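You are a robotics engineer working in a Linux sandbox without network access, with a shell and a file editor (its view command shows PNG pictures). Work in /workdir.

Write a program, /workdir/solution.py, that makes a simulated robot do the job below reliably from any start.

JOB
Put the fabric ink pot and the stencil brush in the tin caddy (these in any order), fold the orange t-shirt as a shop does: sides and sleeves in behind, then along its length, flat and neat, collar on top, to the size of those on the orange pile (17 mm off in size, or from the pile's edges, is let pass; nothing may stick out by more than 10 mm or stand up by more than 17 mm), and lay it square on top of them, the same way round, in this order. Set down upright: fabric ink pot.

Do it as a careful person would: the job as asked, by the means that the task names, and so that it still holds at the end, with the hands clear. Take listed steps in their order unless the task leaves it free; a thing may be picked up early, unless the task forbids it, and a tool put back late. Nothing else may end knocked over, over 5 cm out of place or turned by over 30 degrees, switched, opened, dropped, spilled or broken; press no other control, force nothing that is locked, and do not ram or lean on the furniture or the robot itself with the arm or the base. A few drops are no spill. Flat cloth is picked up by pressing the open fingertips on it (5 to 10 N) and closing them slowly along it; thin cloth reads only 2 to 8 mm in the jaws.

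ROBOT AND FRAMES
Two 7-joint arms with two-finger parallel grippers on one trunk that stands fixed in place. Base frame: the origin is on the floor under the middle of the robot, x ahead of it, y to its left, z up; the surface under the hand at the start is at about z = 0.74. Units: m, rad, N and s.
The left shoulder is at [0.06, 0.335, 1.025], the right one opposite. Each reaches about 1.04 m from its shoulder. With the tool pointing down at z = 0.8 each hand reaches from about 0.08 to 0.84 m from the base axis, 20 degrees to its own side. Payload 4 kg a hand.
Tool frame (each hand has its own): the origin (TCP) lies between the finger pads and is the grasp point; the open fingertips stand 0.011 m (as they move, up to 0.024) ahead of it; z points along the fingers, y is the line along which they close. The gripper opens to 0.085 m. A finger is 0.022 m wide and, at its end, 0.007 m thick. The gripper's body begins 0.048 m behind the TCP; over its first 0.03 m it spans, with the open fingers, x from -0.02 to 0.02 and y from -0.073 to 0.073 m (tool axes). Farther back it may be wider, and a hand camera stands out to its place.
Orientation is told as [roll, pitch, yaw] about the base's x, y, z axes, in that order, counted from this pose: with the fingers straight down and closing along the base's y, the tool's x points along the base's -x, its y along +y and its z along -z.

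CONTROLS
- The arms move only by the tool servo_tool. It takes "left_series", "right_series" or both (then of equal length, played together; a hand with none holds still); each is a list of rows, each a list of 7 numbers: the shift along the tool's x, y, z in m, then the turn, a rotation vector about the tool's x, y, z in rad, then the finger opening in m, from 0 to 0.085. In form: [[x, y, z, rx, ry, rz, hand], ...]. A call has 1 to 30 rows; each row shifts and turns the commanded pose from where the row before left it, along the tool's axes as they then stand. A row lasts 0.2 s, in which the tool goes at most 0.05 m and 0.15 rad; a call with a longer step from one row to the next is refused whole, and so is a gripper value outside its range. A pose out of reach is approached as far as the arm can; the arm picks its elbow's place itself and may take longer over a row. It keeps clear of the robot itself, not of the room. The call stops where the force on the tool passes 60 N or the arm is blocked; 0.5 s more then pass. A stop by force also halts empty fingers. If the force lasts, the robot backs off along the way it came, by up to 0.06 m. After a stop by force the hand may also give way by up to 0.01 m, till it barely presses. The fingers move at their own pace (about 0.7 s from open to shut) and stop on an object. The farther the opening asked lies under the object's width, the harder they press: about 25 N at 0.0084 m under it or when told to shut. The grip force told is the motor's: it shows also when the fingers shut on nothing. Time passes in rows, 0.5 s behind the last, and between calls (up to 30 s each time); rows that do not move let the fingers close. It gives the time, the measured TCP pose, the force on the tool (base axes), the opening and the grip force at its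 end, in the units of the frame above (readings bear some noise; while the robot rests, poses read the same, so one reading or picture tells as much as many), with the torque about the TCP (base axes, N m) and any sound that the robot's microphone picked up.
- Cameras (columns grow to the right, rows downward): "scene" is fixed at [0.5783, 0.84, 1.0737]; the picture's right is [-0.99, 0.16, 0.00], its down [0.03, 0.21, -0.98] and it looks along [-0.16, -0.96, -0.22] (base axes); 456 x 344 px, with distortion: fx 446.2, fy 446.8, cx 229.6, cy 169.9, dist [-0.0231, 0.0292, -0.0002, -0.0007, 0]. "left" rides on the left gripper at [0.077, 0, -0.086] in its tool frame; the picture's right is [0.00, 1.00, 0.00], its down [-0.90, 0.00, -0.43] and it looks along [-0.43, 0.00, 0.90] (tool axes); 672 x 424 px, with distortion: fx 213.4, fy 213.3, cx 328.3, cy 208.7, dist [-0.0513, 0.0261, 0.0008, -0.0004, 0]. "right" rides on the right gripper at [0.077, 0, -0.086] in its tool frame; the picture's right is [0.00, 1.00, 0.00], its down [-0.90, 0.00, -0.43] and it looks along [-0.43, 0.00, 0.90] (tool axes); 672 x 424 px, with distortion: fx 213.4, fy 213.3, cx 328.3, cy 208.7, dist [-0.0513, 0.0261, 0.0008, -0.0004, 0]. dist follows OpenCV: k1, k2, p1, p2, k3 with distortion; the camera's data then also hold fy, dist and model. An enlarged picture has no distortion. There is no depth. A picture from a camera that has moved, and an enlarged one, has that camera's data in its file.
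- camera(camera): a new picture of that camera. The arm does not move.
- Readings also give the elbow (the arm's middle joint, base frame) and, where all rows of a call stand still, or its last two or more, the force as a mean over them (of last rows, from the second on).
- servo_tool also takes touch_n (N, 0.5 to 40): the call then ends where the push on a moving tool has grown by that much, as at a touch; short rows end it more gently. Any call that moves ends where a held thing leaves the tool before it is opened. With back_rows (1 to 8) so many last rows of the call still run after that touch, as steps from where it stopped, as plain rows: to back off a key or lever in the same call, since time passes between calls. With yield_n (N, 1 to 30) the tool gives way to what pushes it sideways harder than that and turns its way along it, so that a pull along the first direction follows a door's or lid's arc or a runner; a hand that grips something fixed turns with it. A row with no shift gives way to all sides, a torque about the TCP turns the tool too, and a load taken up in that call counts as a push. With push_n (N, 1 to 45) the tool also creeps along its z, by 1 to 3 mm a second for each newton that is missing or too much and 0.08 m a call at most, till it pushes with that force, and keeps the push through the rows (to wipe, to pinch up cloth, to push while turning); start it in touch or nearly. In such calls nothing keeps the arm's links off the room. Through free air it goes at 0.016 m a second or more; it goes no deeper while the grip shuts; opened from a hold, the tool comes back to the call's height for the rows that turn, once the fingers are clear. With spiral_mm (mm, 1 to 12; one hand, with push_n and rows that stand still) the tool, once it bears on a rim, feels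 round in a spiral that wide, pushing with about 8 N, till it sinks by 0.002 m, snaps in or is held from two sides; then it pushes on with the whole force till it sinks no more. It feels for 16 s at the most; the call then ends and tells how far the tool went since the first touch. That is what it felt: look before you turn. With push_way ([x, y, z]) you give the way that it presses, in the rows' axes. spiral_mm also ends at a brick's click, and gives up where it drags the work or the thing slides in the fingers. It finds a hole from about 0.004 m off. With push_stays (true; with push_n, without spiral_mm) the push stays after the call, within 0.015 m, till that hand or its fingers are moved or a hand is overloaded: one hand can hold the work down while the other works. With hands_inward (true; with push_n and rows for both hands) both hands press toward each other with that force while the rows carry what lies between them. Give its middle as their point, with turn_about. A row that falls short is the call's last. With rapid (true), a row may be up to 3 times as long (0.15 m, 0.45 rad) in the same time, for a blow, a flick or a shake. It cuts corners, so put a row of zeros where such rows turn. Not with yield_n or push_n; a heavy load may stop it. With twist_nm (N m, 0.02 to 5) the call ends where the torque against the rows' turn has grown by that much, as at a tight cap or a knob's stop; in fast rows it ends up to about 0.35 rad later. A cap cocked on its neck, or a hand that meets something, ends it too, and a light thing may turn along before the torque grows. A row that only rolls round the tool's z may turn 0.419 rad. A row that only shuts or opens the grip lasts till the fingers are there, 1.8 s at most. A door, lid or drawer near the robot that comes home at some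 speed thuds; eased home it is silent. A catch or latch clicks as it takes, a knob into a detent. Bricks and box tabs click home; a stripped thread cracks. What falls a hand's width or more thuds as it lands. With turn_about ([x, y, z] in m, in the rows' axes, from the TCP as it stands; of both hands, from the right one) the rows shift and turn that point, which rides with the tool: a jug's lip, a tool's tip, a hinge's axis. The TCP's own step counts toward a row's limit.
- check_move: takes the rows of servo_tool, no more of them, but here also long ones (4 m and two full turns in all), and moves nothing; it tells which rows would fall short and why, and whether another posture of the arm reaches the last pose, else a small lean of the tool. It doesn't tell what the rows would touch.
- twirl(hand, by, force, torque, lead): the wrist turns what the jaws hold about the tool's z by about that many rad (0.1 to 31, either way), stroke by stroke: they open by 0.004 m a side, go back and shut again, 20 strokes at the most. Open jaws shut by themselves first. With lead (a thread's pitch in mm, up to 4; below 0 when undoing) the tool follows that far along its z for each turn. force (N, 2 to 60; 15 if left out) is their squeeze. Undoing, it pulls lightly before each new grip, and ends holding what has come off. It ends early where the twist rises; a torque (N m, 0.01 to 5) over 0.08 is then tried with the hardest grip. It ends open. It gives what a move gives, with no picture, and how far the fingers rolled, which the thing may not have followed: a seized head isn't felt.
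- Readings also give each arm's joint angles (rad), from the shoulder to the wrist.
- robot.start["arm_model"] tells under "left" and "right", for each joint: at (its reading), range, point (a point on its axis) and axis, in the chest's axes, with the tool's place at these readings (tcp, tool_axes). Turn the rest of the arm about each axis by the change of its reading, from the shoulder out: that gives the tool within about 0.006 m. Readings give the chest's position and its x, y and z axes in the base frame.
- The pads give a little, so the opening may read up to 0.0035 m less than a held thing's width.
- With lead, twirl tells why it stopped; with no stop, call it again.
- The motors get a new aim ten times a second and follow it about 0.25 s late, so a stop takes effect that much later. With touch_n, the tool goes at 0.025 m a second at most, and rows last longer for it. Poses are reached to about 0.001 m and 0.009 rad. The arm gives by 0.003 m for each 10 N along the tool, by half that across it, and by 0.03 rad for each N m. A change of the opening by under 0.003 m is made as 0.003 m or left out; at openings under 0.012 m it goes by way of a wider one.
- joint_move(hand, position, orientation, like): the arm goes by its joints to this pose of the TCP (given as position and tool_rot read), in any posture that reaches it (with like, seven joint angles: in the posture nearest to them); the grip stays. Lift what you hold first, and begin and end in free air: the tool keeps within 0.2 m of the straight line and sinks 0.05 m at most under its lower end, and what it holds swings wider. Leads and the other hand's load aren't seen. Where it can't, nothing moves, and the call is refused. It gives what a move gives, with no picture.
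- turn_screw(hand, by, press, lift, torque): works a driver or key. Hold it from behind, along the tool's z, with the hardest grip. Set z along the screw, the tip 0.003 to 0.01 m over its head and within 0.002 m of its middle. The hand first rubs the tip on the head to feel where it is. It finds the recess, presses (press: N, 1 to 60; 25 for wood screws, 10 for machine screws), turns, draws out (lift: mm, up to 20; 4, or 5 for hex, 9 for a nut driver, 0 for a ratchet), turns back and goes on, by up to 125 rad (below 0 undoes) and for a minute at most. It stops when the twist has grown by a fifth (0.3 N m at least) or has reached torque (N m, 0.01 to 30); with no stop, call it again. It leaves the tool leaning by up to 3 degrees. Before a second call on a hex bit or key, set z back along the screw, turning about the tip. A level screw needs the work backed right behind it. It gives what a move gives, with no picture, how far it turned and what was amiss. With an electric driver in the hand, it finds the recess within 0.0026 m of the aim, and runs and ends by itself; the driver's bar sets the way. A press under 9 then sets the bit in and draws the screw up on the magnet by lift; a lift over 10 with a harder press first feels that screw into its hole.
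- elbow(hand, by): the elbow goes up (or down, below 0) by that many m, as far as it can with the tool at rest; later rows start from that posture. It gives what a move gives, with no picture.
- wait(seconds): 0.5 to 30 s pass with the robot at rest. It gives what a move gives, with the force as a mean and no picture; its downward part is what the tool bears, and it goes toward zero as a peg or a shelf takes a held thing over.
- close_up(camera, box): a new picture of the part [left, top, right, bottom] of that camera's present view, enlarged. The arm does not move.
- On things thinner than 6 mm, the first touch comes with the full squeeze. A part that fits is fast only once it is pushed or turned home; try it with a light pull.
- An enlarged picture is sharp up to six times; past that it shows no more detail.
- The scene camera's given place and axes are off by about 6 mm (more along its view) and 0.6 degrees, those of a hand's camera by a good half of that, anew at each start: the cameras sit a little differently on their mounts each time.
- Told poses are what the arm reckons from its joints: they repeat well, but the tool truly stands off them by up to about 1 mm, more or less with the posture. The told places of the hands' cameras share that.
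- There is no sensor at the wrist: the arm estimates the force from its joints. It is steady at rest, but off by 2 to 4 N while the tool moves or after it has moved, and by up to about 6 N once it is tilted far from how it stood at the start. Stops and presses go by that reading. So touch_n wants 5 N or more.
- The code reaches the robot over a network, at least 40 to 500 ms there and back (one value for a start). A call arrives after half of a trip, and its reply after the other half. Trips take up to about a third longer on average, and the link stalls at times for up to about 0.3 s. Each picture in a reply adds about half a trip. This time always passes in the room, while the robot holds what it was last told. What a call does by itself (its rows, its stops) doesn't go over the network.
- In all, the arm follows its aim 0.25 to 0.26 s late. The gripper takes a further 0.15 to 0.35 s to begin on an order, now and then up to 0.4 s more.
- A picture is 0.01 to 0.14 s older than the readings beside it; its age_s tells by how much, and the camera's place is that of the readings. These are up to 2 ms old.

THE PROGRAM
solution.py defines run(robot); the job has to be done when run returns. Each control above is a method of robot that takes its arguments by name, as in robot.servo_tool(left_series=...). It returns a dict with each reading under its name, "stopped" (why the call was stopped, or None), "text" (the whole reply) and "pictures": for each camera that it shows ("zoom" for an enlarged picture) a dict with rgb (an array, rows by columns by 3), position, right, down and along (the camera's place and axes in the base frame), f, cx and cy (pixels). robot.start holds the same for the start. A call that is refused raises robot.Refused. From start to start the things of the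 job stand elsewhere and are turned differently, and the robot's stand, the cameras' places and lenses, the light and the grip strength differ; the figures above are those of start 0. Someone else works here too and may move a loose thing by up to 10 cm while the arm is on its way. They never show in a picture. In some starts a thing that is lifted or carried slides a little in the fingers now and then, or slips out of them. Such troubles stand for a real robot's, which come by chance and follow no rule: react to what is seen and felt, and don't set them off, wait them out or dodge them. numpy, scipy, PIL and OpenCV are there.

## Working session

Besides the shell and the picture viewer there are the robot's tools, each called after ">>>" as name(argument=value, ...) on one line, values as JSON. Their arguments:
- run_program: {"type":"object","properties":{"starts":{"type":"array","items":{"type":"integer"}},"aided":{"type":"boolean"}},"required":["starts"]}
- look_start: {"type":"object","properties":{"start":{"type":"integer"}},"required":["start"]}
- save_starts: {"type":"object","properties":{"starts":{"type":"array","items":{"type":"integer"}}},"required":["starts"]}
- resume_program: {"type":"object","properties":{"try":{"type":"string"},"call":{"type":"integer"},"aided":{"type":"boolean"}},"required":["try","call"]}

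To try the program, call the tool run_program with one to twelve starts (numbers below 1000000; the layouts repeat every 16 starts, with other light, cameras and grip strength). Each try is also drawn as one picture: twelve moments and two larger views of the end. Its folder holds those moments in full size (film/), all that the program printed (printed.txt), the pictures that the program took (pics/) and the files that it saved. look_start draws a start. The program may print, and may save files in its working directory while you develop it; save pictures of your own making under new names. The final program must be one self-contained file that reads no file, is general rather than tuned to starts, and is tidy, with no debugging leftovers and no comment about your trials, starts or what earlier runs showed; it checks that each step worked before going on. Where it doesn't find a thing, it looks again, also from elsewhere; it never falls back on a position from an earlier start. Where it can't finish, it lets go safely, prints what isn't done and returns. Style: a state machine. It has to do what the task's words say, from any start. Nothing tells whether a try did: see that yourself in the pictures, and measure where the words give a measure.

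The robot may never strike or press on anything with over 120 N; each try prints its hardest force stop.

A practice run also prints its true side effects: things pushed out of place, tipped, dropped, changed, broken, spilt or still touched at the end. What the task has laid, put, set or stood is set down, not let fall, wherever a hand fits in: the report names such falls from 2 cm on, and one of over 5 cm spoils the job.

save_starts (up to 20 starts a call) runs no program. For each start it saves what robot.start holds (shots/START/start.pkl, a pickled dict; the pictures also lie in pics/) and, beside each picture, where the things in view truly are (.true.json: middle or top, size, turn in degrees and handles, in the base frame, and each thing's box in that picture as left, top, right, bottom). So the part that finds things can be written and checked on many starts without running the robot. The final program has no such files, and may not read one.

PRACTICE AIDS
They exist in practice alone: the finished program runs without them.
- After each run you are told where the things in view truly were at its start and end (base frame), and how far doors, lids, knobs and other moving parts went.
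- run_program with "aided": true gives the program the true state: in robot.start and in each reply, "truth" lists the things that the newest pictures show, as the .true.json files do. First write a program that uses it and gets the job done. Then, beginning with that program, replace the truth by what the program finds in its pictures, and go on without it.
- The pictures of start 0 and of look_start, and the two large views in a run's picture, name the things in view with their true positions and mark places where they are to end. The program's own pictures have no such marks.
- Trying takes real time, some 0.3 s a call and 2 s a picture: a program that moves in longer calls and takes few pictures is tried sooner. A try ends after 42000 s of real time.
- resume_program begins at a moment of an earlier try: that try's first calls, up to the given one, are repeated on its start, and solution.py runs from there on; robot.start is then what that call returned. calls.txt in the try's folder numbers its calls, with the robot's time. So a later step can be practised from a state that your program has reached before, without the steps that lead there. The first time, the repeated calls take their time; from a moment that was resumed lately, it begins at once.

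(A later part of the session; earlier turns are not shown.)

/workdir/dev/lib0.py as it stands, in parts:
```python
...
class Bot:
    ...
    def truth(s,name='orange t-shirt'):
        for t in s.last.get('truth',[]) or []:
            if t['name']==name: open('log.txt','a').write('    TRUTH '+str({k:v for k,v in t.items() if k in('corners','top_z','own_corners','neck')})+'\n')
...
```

View /workdir/tmp/m.png

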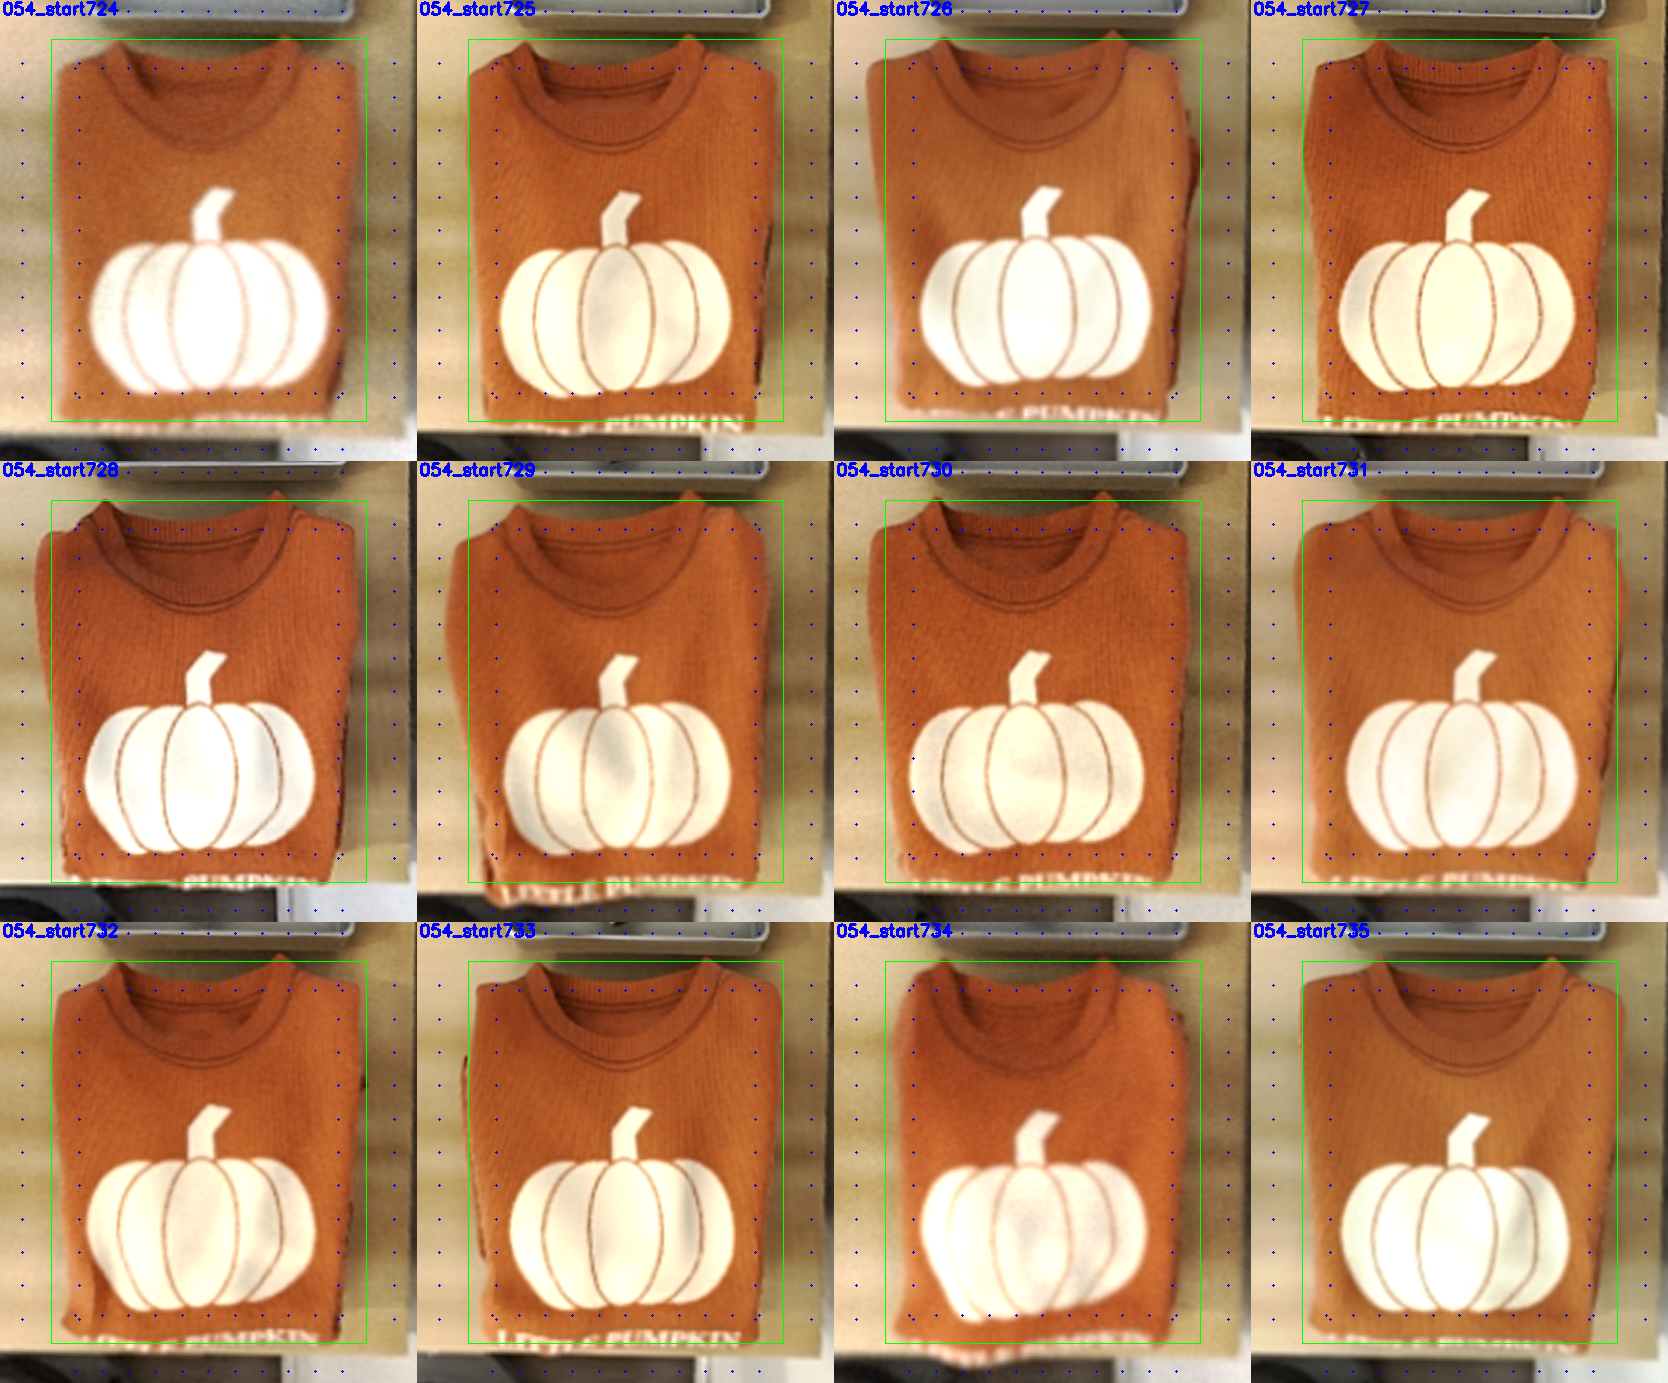

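```bash
cd /workdir && cat dev/judge.py && wc solution.py && ls runs/054_start734 runs/054_start734/film
```

```text
# judge.py RUN [starts] -> table + tmp/m.png ; works on unaided runs (mounts refitted from the survey pictures)
import sys,glob,os,pickle,cv2,numpy as np; sys.path.insert(0,'/workdir/dev')
from util import loadpic,save
from ev import pile
G={'__name__':'x'}; exec(''.join(open(f'/workdir/src/{p}.py').read() for p in('p1_base','p2_view','p3_find')),G); globals().update({k:v for k,v in G.items() if k[:2]!='__'})
def V(f,m=None): h='left' if 'left' in f.split('/')[-1] else 'right'; return View(h,loadpic(f),0.085,np.zeros(6) if m is None else m[h],colour_cast(loadpic(first(f,h))))
def first(f,h): return [g for g in hands(f.split('/pics')[0]) if h in g.split('/')[-1]][0]
def hands(d): return [f for f in sorted(glob.glob(d+'/pics/*.png')) if ('left' in f or 'right' in f) and '/000_' not in f]
def mounts(d):
    if not os.path.exists(d+'/mounts.pkl'):
        vs=[V(f) for f in hands(d)[:4]]; P=[convex(o) for o,_ in vs[1].cloth_outlines(CLOTH_Z) if area(o)>0.015]
        pickle.dump(fit_mounts(vs,P[0])[0],open(d+'/mounts.pkl','wb'))
    return pickle.load(open(d+'/mounts.pkl','rb'))
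def top(d,res=0.0006,z=0.797):
    s=int(d.split('start')[1]); P=Frame(*pile(s)); v=V(hands(d)[-1],mounts(d)); rgb=loadpic(hands(d)[-1])['rgb']
    us=np.arange(0.138,-0.138,-res); vs=np.arange(0.125,-0.125,-res); px=v.project(P.grid(us,vs,z)).astype(np.float32)
    im=cv2.remap(rgb,px[...,0],px[...,1],cv2.INTER_CUBIC); g=np.median(im[150:200,100:300,0]); im=np.clip(im*(175/g),0,255).astype(np.uint8)
    q=lambda u,w:(int(round((0.125-w)/res)),int(round((0.138-u)/res)))
    cv2.rectangle(im,q(.1145,.0945),q(-.1145,-.0945),(0,255,0),1)
    for e in(0.017,-0.017):
        for u in np.arange(-.1,.11,.02):
            for sg in(1,-1): cv2.circle(im,q(u,sg*(.0945+e)),1,(0,0,255),-1); cv2.circle(im,q(sg*(.1145+e),u*.8),1,(0,0,255),-1)
    cv2.putText(im,d.split('/')[-1],(2,14),0,0.55,(0,0,255),2)
    o=v.cloth_at(P.point(),z); return im,(None if o is None else P.local(convex(o))*1e3),v,P
def true_box(d,v,P):
    # the shirt's magenta box in the film's right view
    f=cv2.imread(d+'/film.png')[600:,640:].astype(int); m=(f[...,0]>170)&(f[...,2]>170)&(f[...,1]<110)
    sc=400/424; x0=(640-672*sc)/2; c=v.project(P.point(z=0.797))*sc+[x0,0]; r=int(c[1]+25); cols=np.where(m[r-8:r+8].mean(0)>0.6)[0]
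    L,R=cols[cols<c[0]],cols[cols>c[0]]
    if not len(L) or not len(R): return None
    L,R=L.max(),R.min(); rows=np.where(m[:,L+2:R-1].mean(1)>0.7)[0]; T,B=rows[rows<c[1]],rows[rows>c[1]]
    if not len(T) or not len(B): return None
    T,B=T.max(),B.min(); g=lambda x,y,z=0.792:P.local(v.ground([[(x+.5-x0)/sc-.5,(y+.5)/sc-.5]],z))[0]*1e3
    return g(L,c[1]-45)[1],g(R,c[1]-45)[1],g(c[0],T,0.785)[0],g(c[0],B,0.803)[0]
if __name__=='__main__':
    D=sorted(glob.glob(f'runs/{sys.argv[1]}_start*'),key=lambda s:int(s.split('start')[1]))
    if sys.argv[2:]: D=[d for d in D if d.split('start')[1] in sys.argv[2:]]
    T=[]
    for d in D:
        try: im,o,v,P=top(d)
        except Exception as e: print(d,'ERR',e); continue
        T.append(im); s='%-18s'%d[5:]
        if o is not None: s+=' outline L %+3.0f R %+3.0f far %+3.0f near %+3.0f size %3.0fx%3.0f'%(o[:,1].max()-94.5,-o[:,1].min()-94.5,o[:,0].max()-114.5,-o[:,0].min()-114.5,np.ptp(o[:,1]),np.ptp(o[:,0]))
        b=true_box(d,v,P)
        if b: s+=' | box L %+3.0f R %+3.0f far %+3.0f near %+3.0f size %3.0fx%3.0f'%(b[0]-94.5,-b[1]-94.5,b[2]-114.5,-b[3]-114.5,b[0]-b[1],b[2]-b[3])
        print(s,'|',' / '.join(open(d+'/printed.txt').read().strip().split('\n'))[:150])
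    T+=[np.zeros_like(T[0])]*(-len(T)%4)
    save('tmp/m.png',np.vstack([np.hstack(T[i:i+4]) for i in range(0,len(T),4)]))
 1176  6993 59792 solution.py
runs/054_start734:
calls.txt
film
film.png
mounts.pkl
pics
printed.txt
solution.py

runs/054_start734/film:
00_0s.png
01_26s.png
02_46s.png
03_66s.png
04_86s.png
05_104s.png
06_124s.png
07_149s.png
08_180s.png
09_220s.png
10_264s.png
11_313s.png
```

```bash
cd /workdir; cat dev/measure.py; cat dev/st2.py; cat build.sh; for s in 729 732 734 726; do tail -n 2 runs/054_start$s/calls.txt | cut -c1-200; done
```

```text
import pickle as _pk
def run(robot):
    arms=Arms(robot); p=robot.start['right_position']
    r=arms.call('camera',camera='scene')
    t=[t for t in r['truth'] if t['name']=='orange t-shirt'][0]; pile=[q for q in r['truth'] if q['name']=='folded orange t-shirt']
    pile=max(pile,key=lambda q:q['centre'][2]); frame=Frame(*pile['centre'][:2],pile['yaw']+90); z=0.81; out=[]
    print('top_z',t['top_z'],'own',t['own_corners'][:2])
    for du,dv in ((0,0.06),(0,-0.04),(-0.03,0.01)):
        arms.move({'right':camera_over(frame.point(du,dv),0.3)}); arms.call('wait',seconds=0.5)
        v=arms.look('right'); px=v.project(np.array([frame.point(a*.125,b*.125,z) for a in(1,-1) for b in(1,-1)]))
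        box=[int(max(0,px[:,0].min())),int(max(0,px[:,1].min())),int(min(672,px[:,0].max())),int(min(424,px[:,1].max()))]
        out.append(arms.call('close_up',camera='right',box=box)['pictures']['zoom'])
    _pk.dump((out,None,v.told_axes,(frame.x,frame.y,frame.yaw)),open('stereo_a.pkl','wb')); _pk.dump(r['truth'],open('truth.pkl','wb'))
# st2.py ORIG_RUN GLOB: height maps of resumed measuring runs
import sys; sys.path.insert(0,'/workdir/dev')
from stereo import *
T=[];I=[]
for d in sorted([x for g in sys.argv[2:] for x in glob.glob(f'runs/{g}_start*')],key=lambda s:int(s.split('start')[1])):
    s=d.split('start')[1]; f=d+'/stereo_a.pkl'; p=list(pickle.load(open(f,'rb'))); p[1]=mounts(f'runs/{sys.argv[1]}_start{s}')['right']; pickle.dump(p,open(f,'wb'))
    H,conf,im,us,vs=hmap(d,'a',half=(0.125,0.12)); inner=(np.abs(us)[:,None]<0.11)&(np.abs(vs)[None]<0.085)&(conf>0.25)
    i,j=np.unravel_index(cv2.GaussianBlur(np.where(inner,H,0).astype(np.float32),(0,0),3).argmax(),H.shape); top=float(open(d+'/printed.txt').read().split()[1])*1e3-782
    print(s,'true top %.0f'%top,'stereo max',H[i,j],'at u %.0f v %.0f'%(us[i]*1e3,vs[j]*1e3),'median',np.median(H[inner]),'p10/p90',np.percentile(H[inner],[10,90]))
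    c=cv2.applyColorMap(np.clip((H.astype(float)-12)*255/32,0,255).astype(np.uint8),cv2.COLORMAP_TURBO); c[conf<0.2]=128
    cv2.putText(c,s,(2,14),0,0.5,(255,255,255),2); T.append(np.vstack([c,im[...,::-1]]))
T+=[np.zeros_like(T[0])]*(-len(T)%6); cv2.imwrite('tmp/h.png',np.vstack([np.hstack(T[i:i+6]) for i in range(0,len(T),6)]))
#!/bin/sh
# build.sh [dev]: solution.py from src/ (with the logging hook if "dev")
cd /workdir; cat src/p1_base.py src/p2_view.py src/p3_find.py src/p4_arms.py src/p5_job.py > tmp/final.py
if [ "$1" = dev ]; then cat tmp/final.py dev/hook.py $2 > solution.py; else cp tmp/final.py solution.py; fi
111 277.4 s servo_tool
112 277.5 s camera
111 310.8 s servo_tool
112 311.1 s camera
117 312.8 s servo_tool
118 313.0 s camera
116 305.3 s servo_tool
117 305.4 s camera
```

View /workdir/runs/054_start729/film.png

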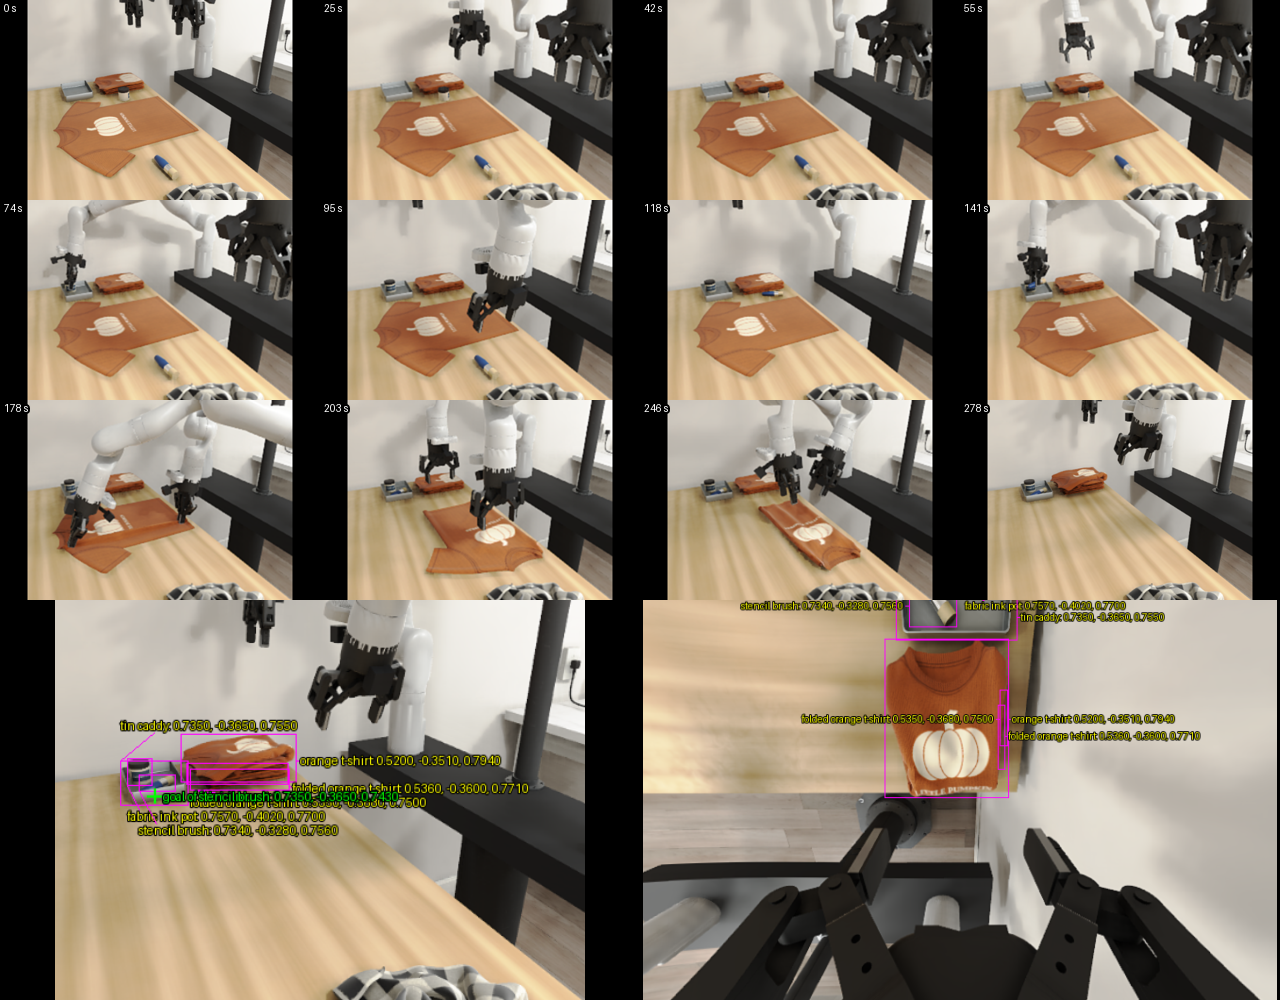

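View /workdir/runs/054_start734/film.png

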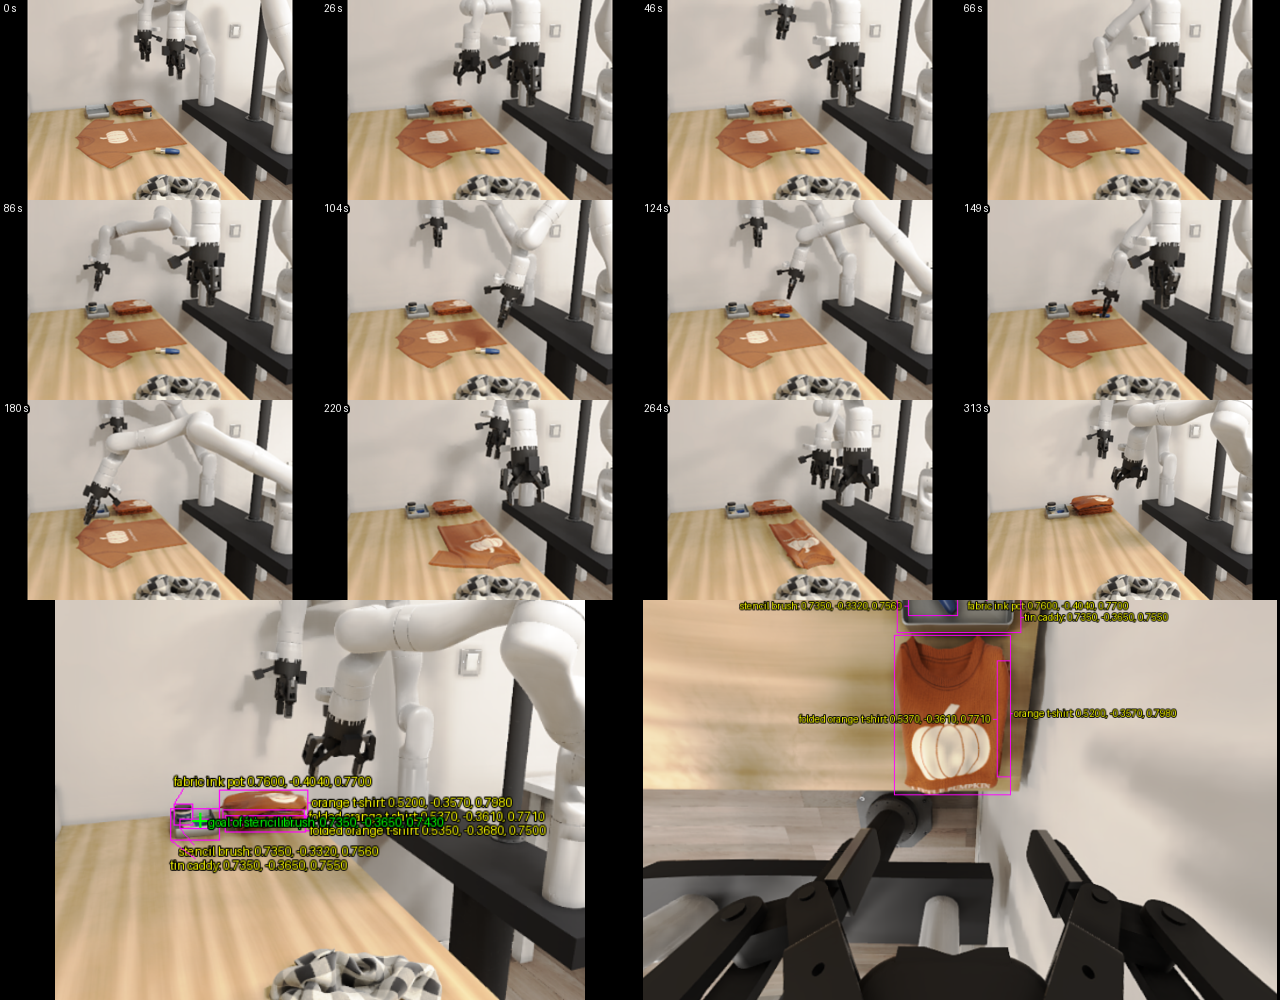

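```bash
cd /workdir && ./build.sh && cmp solution.py tmp/solution_047.py && cat tmp/final.py dev/measure.py > solution.py
```

```text
(no output)
```

>>> resume_program(try="054_start734", call=118, aided=true)

```text
start 734: the program ran to its end; ended at 325 s after 13 calls; force stops 0; side effects: none; picture: runs/055_start734/film.png
truly, at the start (base frame, m): fabric ink pot middle [0.481, -0.212, 0.766], turned -94.0 degrees; tin caddy top [0.735, -0.365, 0.743], turned -90.0 degrees; stencil brush middle [0.523, 0.214, 0.752], turned 153.0 degrees; orange t-shirt middle [0.646, -0.005, 0.742], its own corners (two of the hem, then the upper outer ends) [[0.415, 0.162, 0.742], [0.415, -0.171, 0.742], [0.761, -0.257, 0.743], [0.761, 0.247, 0.743]], the middle of its top edge [0.849, -0.005, 0.742], 100% lying open; folded orange t-shirt middle [0.536, -0.36, 0.771], turned -89.0 degrees; folded orange t-shirt middle [0.535, -0.368, 0.75], turned -91.0 degrees; tin caddy middle [0.735, -0.365, 0.755], turned -90.0 degrees
truly, at the end (base frame, m): fabric ink pot middle [0.76, -0.404, 0.77], turned 176.0 degrees; tin caddy top [0.735, -0.365, 0.743], turned -90.0 degrees; stencil brush middle [0.735, -0.332, 0.756], turned -53.0 degrees; orange t-shirt middle [0.52, -0.357, 0.798], its own corners (two of the hem, then the upper outer ends) [[0.589, -0.321, 0.785], [0.598, -0.395, 0.783], [0.585, -0.3, 0.8], [0.575, -0.387, 0.787]], the middle of its top edge [0.64, -0.345, 0.783], 26% lying open; folded orange t-shirt middle [0.537, -0.361, 0.771], turned -89.0 degrees; folded orange t-shirt middle [0.535, -0.368, 0.75], turned -91.0 degrees; tin caddy middle [0.735, -0.365, 0.755], turned -90.0 degrees
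top_z 0.824 own [[0.589, -0.321, 0.785], [0.598, -0.395, 0.783]]
```

>>> resume_program(try="054_start729", call=112, aided=true)

```text
start 729: the program ran to its end; ended at 286 s after 13 calls; force stops 0; side effects: none; picture: runs/056_start729/film.png
truly, at the start (base frame, m): fabric ink pot middle [0.559, -0.206, 0.766], turned -86.0 degrees; tin caddy top [0.735, -0.365, 0.743], turned -90.0 degrees; stencil brush middle [0.61, 0.287, 0.752], turned -83.0 degrees; orange t-shirt middle [0.646, -0.005, 0.742], its own corners (two of the hem, then the upper outer ends) [[0.415, 0.162, 0.742], [0.415, -0.171, 0.742], [0.761, -0.257, 0.743], [0.761, 0.247, 0.743]], the middle of its top edge [0.849, -0.005, 0.742], 100% lying open; folded orange t-shirt middle [0.536, -0.36, 0.771], turned -89.0 degrees; folded orange t-shirt middle [0.535, -0.368, 0.75], turned -91.0 degrees; tin caddy middle [0.735, -0.365, 0.755], turned -90.0 degrees
truly, at the end (base frame, m): fabric ink pot middle [0.757, -0.402, 0.77], turned -178.0 degrees; tin caddy top [0.735, -0.365, 0.743], turned -90.0 degrees; stencil brush middle [0.734, -0.328, 0.756], turned -52.0 degrees; orange t-shirt middle [0.52, -0.351, 0.794], its own corners (two of the hem, then the upper outer ends) [[0.593, -0.312, 0.788], [0.611, -0.395, 0.785], [0.59, -0.307, 0.798], [0.575, -0.394, 0.792]], the middle of its top edge [0.643, -0.346, 0.783], 30% lying open; folded orange t-shirt middle [0.536, -0.36, 0.771], turned -89.0 degrees; folded orange t-shirt middle [0.535, -0.368, 0.75], turned -91.0 degrees; tin caddy middle [0.735, -0.365, 0.755], turned -90.0 degrees
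top_z 0.82 own [[0.593, -0.312, 0.788], [0.611, -0.395, 0.785]]
```

>>> resume_program(try="054_start732", call=112, aided=true)

```text
start 732: the program ran to its end; ended at 324 s after 13 calls; force stops 0; side effects: none; picture: runs/057_start732/film.png
truly, at the start (base frame, m): fabric ink pot middle [0.56, -0.204, 0.766], turned -90.0 degrees; tin caddy top [0.735, -0.365, 0.743], turned -90.0 degrees; stencil brush middle [0.536, 0.324, 0.752], turned -72.0 degrees; orange t-shirt middle [0.646, -0.005, 0.742], its own corners (two of the hem, then the upper outer ends) [[0.415, 0.161, 0.742], [0.415, -0.172, 0.742], [0.761, -0.258, 0.743], [0.761, 0.247, 0.743]], the middle of its top edge [0.849, -0.005, 0.742], 100% lying open; folded orange t-shirt middle [0.536, -0.36, 0.771], turned -89.0 degrees; folded orange t-shirt middle [0.535, -0.368, 0.75], turned -91.0 degrees; tin caddy middle [0.735, -0.365, 0.755], turned -90.0 degrees; checked napkin middle [0.607, 0.469, 0.76], its own corners [[0.706, 0.527, 0.741], [0.653, 0.406, 0.741], [0.652, 0.416, 0.756], [0.493, 0.545, 0.741]], 28% lying open
truly, at the end (base frame, m): fabric ink pot middle [0.758, -0.404, 0.77], turned 177.0 degrees; tin caddy top [0.735, -0.365, 0.743], turned -90.0 degrees; stencil brush middle [0.736, -0.332, 0.756], turned -52.0 degrees; orange t-shirt middle [0.524, -0.357, 0.797], its own corners (two of the hem, then the upper outer ends) [[0.609, -0.326, 0.786], [0.592, -0.436, 0.793], [0.585, -0.306, 0.806], [0.58, -0.371, 0.788]], the middle of its top edge [0.64, -0.353, 0.783], 27% lying open; folded orange t-shirt middle [0.537, -0.362, 0.771], turned -91.0 degrees; folded orange t-shirt middle [0.535, -0.369, 0.75], turned -91.0 degrees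; tin caddy middle [0.735, -0.365, 0.755], turned -90.0 degrees
top_z 0.82 own [[0.609, -0.326, 0.786], [0.592, -0.436, 0.793]]
```

```bash
cd /workdir && ./build.sh && cmp solution.py tmp/solution_047.py && echo restored && python3 dev/st2.py 054 '05[5-7]' 2>/dev/null
```

```text
restored
729 true top 38 stereo max 39 at u -99 v 62 median 25.0 p10/p90 [14. 32.]
732 true top 38 stereo max 46 at u 95 v 56 median 29.0 p10/p90 [20. 37.]
734 true top 42 stereo max 44 at u -18 v 41 median 31.0 p10/p90 [18. 41.]
```

View /workdir/tmp/h.png

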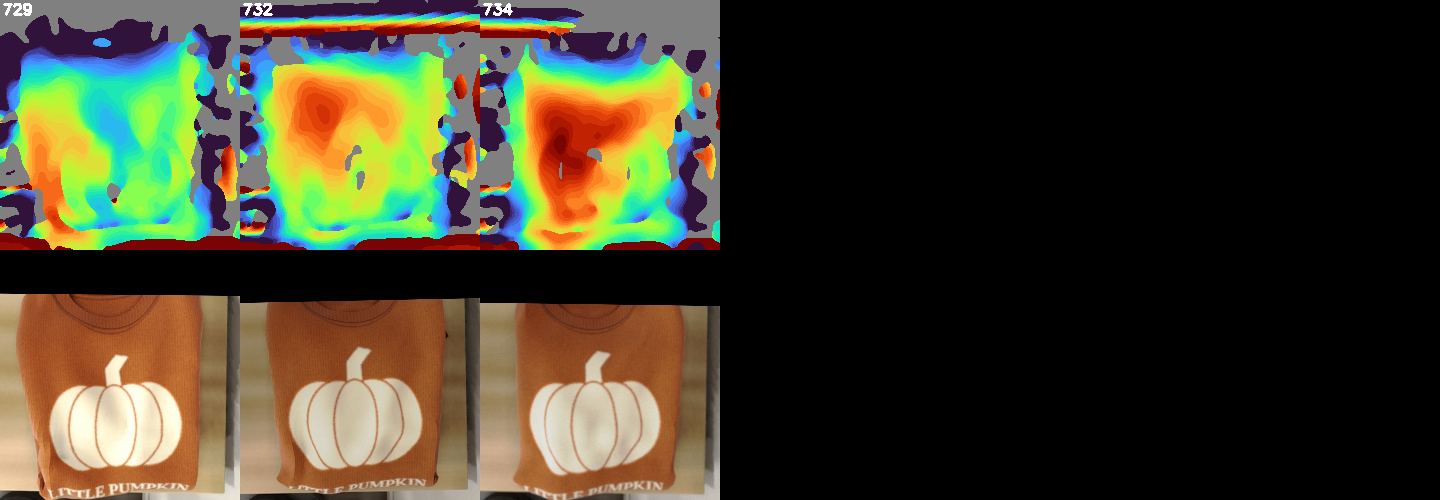

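```bash
cd /workdir && cat dev/stereo.py; python3 - <<'E'
import pickle,cv2,numpy as np
T=[]
for d in ('runs/056_start729','runs/057_start732','runs/055_start734'):
    p=pickle.load(open(d+'/stereo_a.pkl','rb'))
    T.append(np.vstack([cv2.resize(x['rgb'],(520,560)) for x in p[0][:2]]))
    t=[t for t in pickle.load(open(d+'/truth.pkl','rb')) if 'shirt' in t['name']]
    print(d); [print('  ',q) for q in t]
cv2.imwrite('tmp/z.png',np.hstack(T)[...,::-1])
E
```

```text
# stereo.py RUN TAG -> tmp/h.png height maps (mm over the pile)
import sys,glob,pickle,re,cv2,numpy as np; sys.path.insert(0,'/workdir/dev')
from judge import *
def hmap(d,tag,z0=0.782,lo=0,hi=50,res=0.001,half=(0.125,0.11)):
    pics,m,told,fr=pickle.load(open(f'{d}/stereo_{tag}.pkl','rb')); P=Frame(*fr)
    Rm=told@cv2.Rodrigues(m[:3])[0]@told.T; sh=told@m[3:]
    us=np.arange(half[0],-half[0],-res); vs=np.arange(half[1],-half[1],-res); zs=np.arange(lo,hi+.1,1.0)
    G=[cv2.GaussianBlur(np.asarray(p['rgb'],np.float32).mean(2),(0,0),0.7) for p in pics]; G=[np.log(g+8) for g in G]; C=[]
    def warp(p,g,z):
        A=Rm@np.column_stack([p['right'],p['down'],p['along']]); q=(P.grid(us,vs,z)-(np.array(p['position'])+sh))@A
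        px=(q[...,:2]/q[...,2:]*p['f']+[p['cx'],p['cy']]).astype(np.float32); return cv2.remap(g,px[...,0],px[...,1],cv2.INTER_LINEAR)
    B=lambda a,s:cv2.GaussianBlur(a,(0,0),s)
    for z in zs:
        W=[warp(p,g,z0+z/1e3) for p,g in zip(pics,G)]; W=[w-B(w,4) for w in W]; W=[w/np.sqrt(B(w*w,3)+2e-5) for w in W]
        C.append(B(W[0]*W[1]+W[0]*W[2]+W[1]*W[2],5)/3)
    C=np.array(C); H=zs[C.argmax(0)]; conf=C.max(0)
    im=warp(pics[2],np.asarray(pics[2]['rgb']),z0+0.026)
    return cv2.medianBlur(H.astype(np.uint8),7),conf,im,us,vs
if __name__=='__main__':
    T=[];A=[]
    for d in sorted(glob.glob(f'runs/{sys.argv[1]}_start*')):
        try: H,conf,im,us,vs=hmap(d,sys.argv[2])
        except Exception as e: print(d,e); continue
        ok=(im[...,0].astype(float)>1.45*im[...,1])|(im.min(2)>150); inner=(np.abs(us)[:,None]<0.11)&(np.abs(vs)[None]<0.085)&(conf>0.25)
        Hm=np.where(inner,H,0); i,j=np.unravel_index(cv2.GaussianBlur(Hm.astype(np.float32),(0,0),3).argmax(),H.shape)
        print(d[5:],'max',H[i,j],'at u %.0f v %.0f'%(us[i]*1e3,vs[j]*1e3),'median',np.median(H[inner]),'conf %.2f'%np.median(conf))
        c=cv2.applyColorMap(np.clip((H.astype(float)-12)*255/32,0,255).astype(np.uint8),cv2.COLORMAP_TURBO); c[conf<0.2]=128
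        c=cv2.resize(c,None,fx=1.3,fy=1.3); cv2.putText(c,d[-3:],(2,14),0,0.5,(255,255,255),2); T.append(c); A.append(np.where(conf>0.25,H,np.nan))
    M=np.nanmedian(A,0); print(np.round(M[15:-10:20,20:-10:20]).astype(int))
    T+=[np.zeros_like(T[0])]*(-len(T)%4); cv2.imwrite('tmp/h.png',np.vstack([np.hstack(T[i:i+4]) for i in range(0,len(T),4)]))
runs/056_start729
   {'name': 'orange t-shirt', 'centre': [0.52, -0.351, 0.794], 'corners': [[0.632, -0.445, 0.785], [0.628, -0.256, 0.784], [0.418, -0.279, 0.798], [0.421, -0.437, 0.798]], 'top_z': 0.82, 'own_corners': [[0.593, -0.312, 0.788], [0.611, -0.395, 0.785], [0.59, -0.307, 0.798], [0.575, -0.394, 0.792]], 'lies_open': 0.3, 'neck': [0.643, -0.346, 0.783]}
   {'name': 'folded orange t-shirt', 'centre': [0.536, -0.36, 0.771], 'size': [0.189, 0.229, 0.021], 'yaw': -89.0, 'tilt': 0, 'foot_top_z': [0.761, 0.782]}
   {'name': 'folded orange t-shirt', 'centre': [0.535, -0.368, 0.75], 'size': [0.189, 0.229, 0.021], 'yaw': -91.0, 'tilt': 0, 'foot_top_z': [0.738, 0.762]}
runs/057_start732
   {'name': 'orange t-shirt', 'centre': [0.524, -0.357, 0.797], 'corners': [[0.637, -0.448, 0.793], [0.631, -0.266, 0.787], [0.427, -0.279, 0.795], [0.422, -0.432, 0.801]], 'top_z': 0.82, 'own_corners': [[0.609, -0.326, 0.786], [0.592, -0.436, 0.793], [0.585, -0.306, 0.806], [0.58, -0.371, 0.788]], 'lies_open': 0.27, 'neck': [0.64, -0.353, 0.783]}
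   {'name': 'folded orange t-shirt', 'centre': [0.537, -0.362, 0.771], 'size': [0.189, 0.229, 0.021], 'yaw': -91.0, 'tilt': 0, 'foot_top_z': [0.761, 0.782]}
   {'name': 'folded orange t-shirt', 'centre': [0.535, -0.369, 0.75], 'size': [0.189, 0.229, 0.021], 'yaw': -91.0, 'tilt': 0, 'foot_top_z': [0.738, 0.762]}
runs/055_start734
   {'name': 'orange t-shirt', 'centre': [0.52, -0.357, 0.798], 'corners': [[0.635, -0.432, 0.79], [0.642, -0.281, 0.794], [0.423, -0.28, 0.798], [0.422, -0.432, 0.798]], 'top_z': 0.824, 'own_corners': [[0.589, -0.321, 0.785], [0.598, -0.395, 0.783], [0.585, -0.3, 0.8], [0.575, -0.387, 0.787]], 'lies_open': 0.26, 'neck': [0.64, -0.345, 0.783]}
   {'name': 'folded orange t-shirt', 'centre': [0.537, -0.361, 0.771], 'size': [0.189, 0.229, 0.021], 'yaw': -89.0, 'tilt': 0, 'foot_top_z': [0.761, 0.782]}
   {'name': 'folded orange t-shirt', 'centre': [0.535, -0.368, 0.75], 'size': [0.189, 0.229, 0.021], 'yaw': -91.0, 'tilt': 0, 'foot_top_z': [0.738, 0.762]}
```

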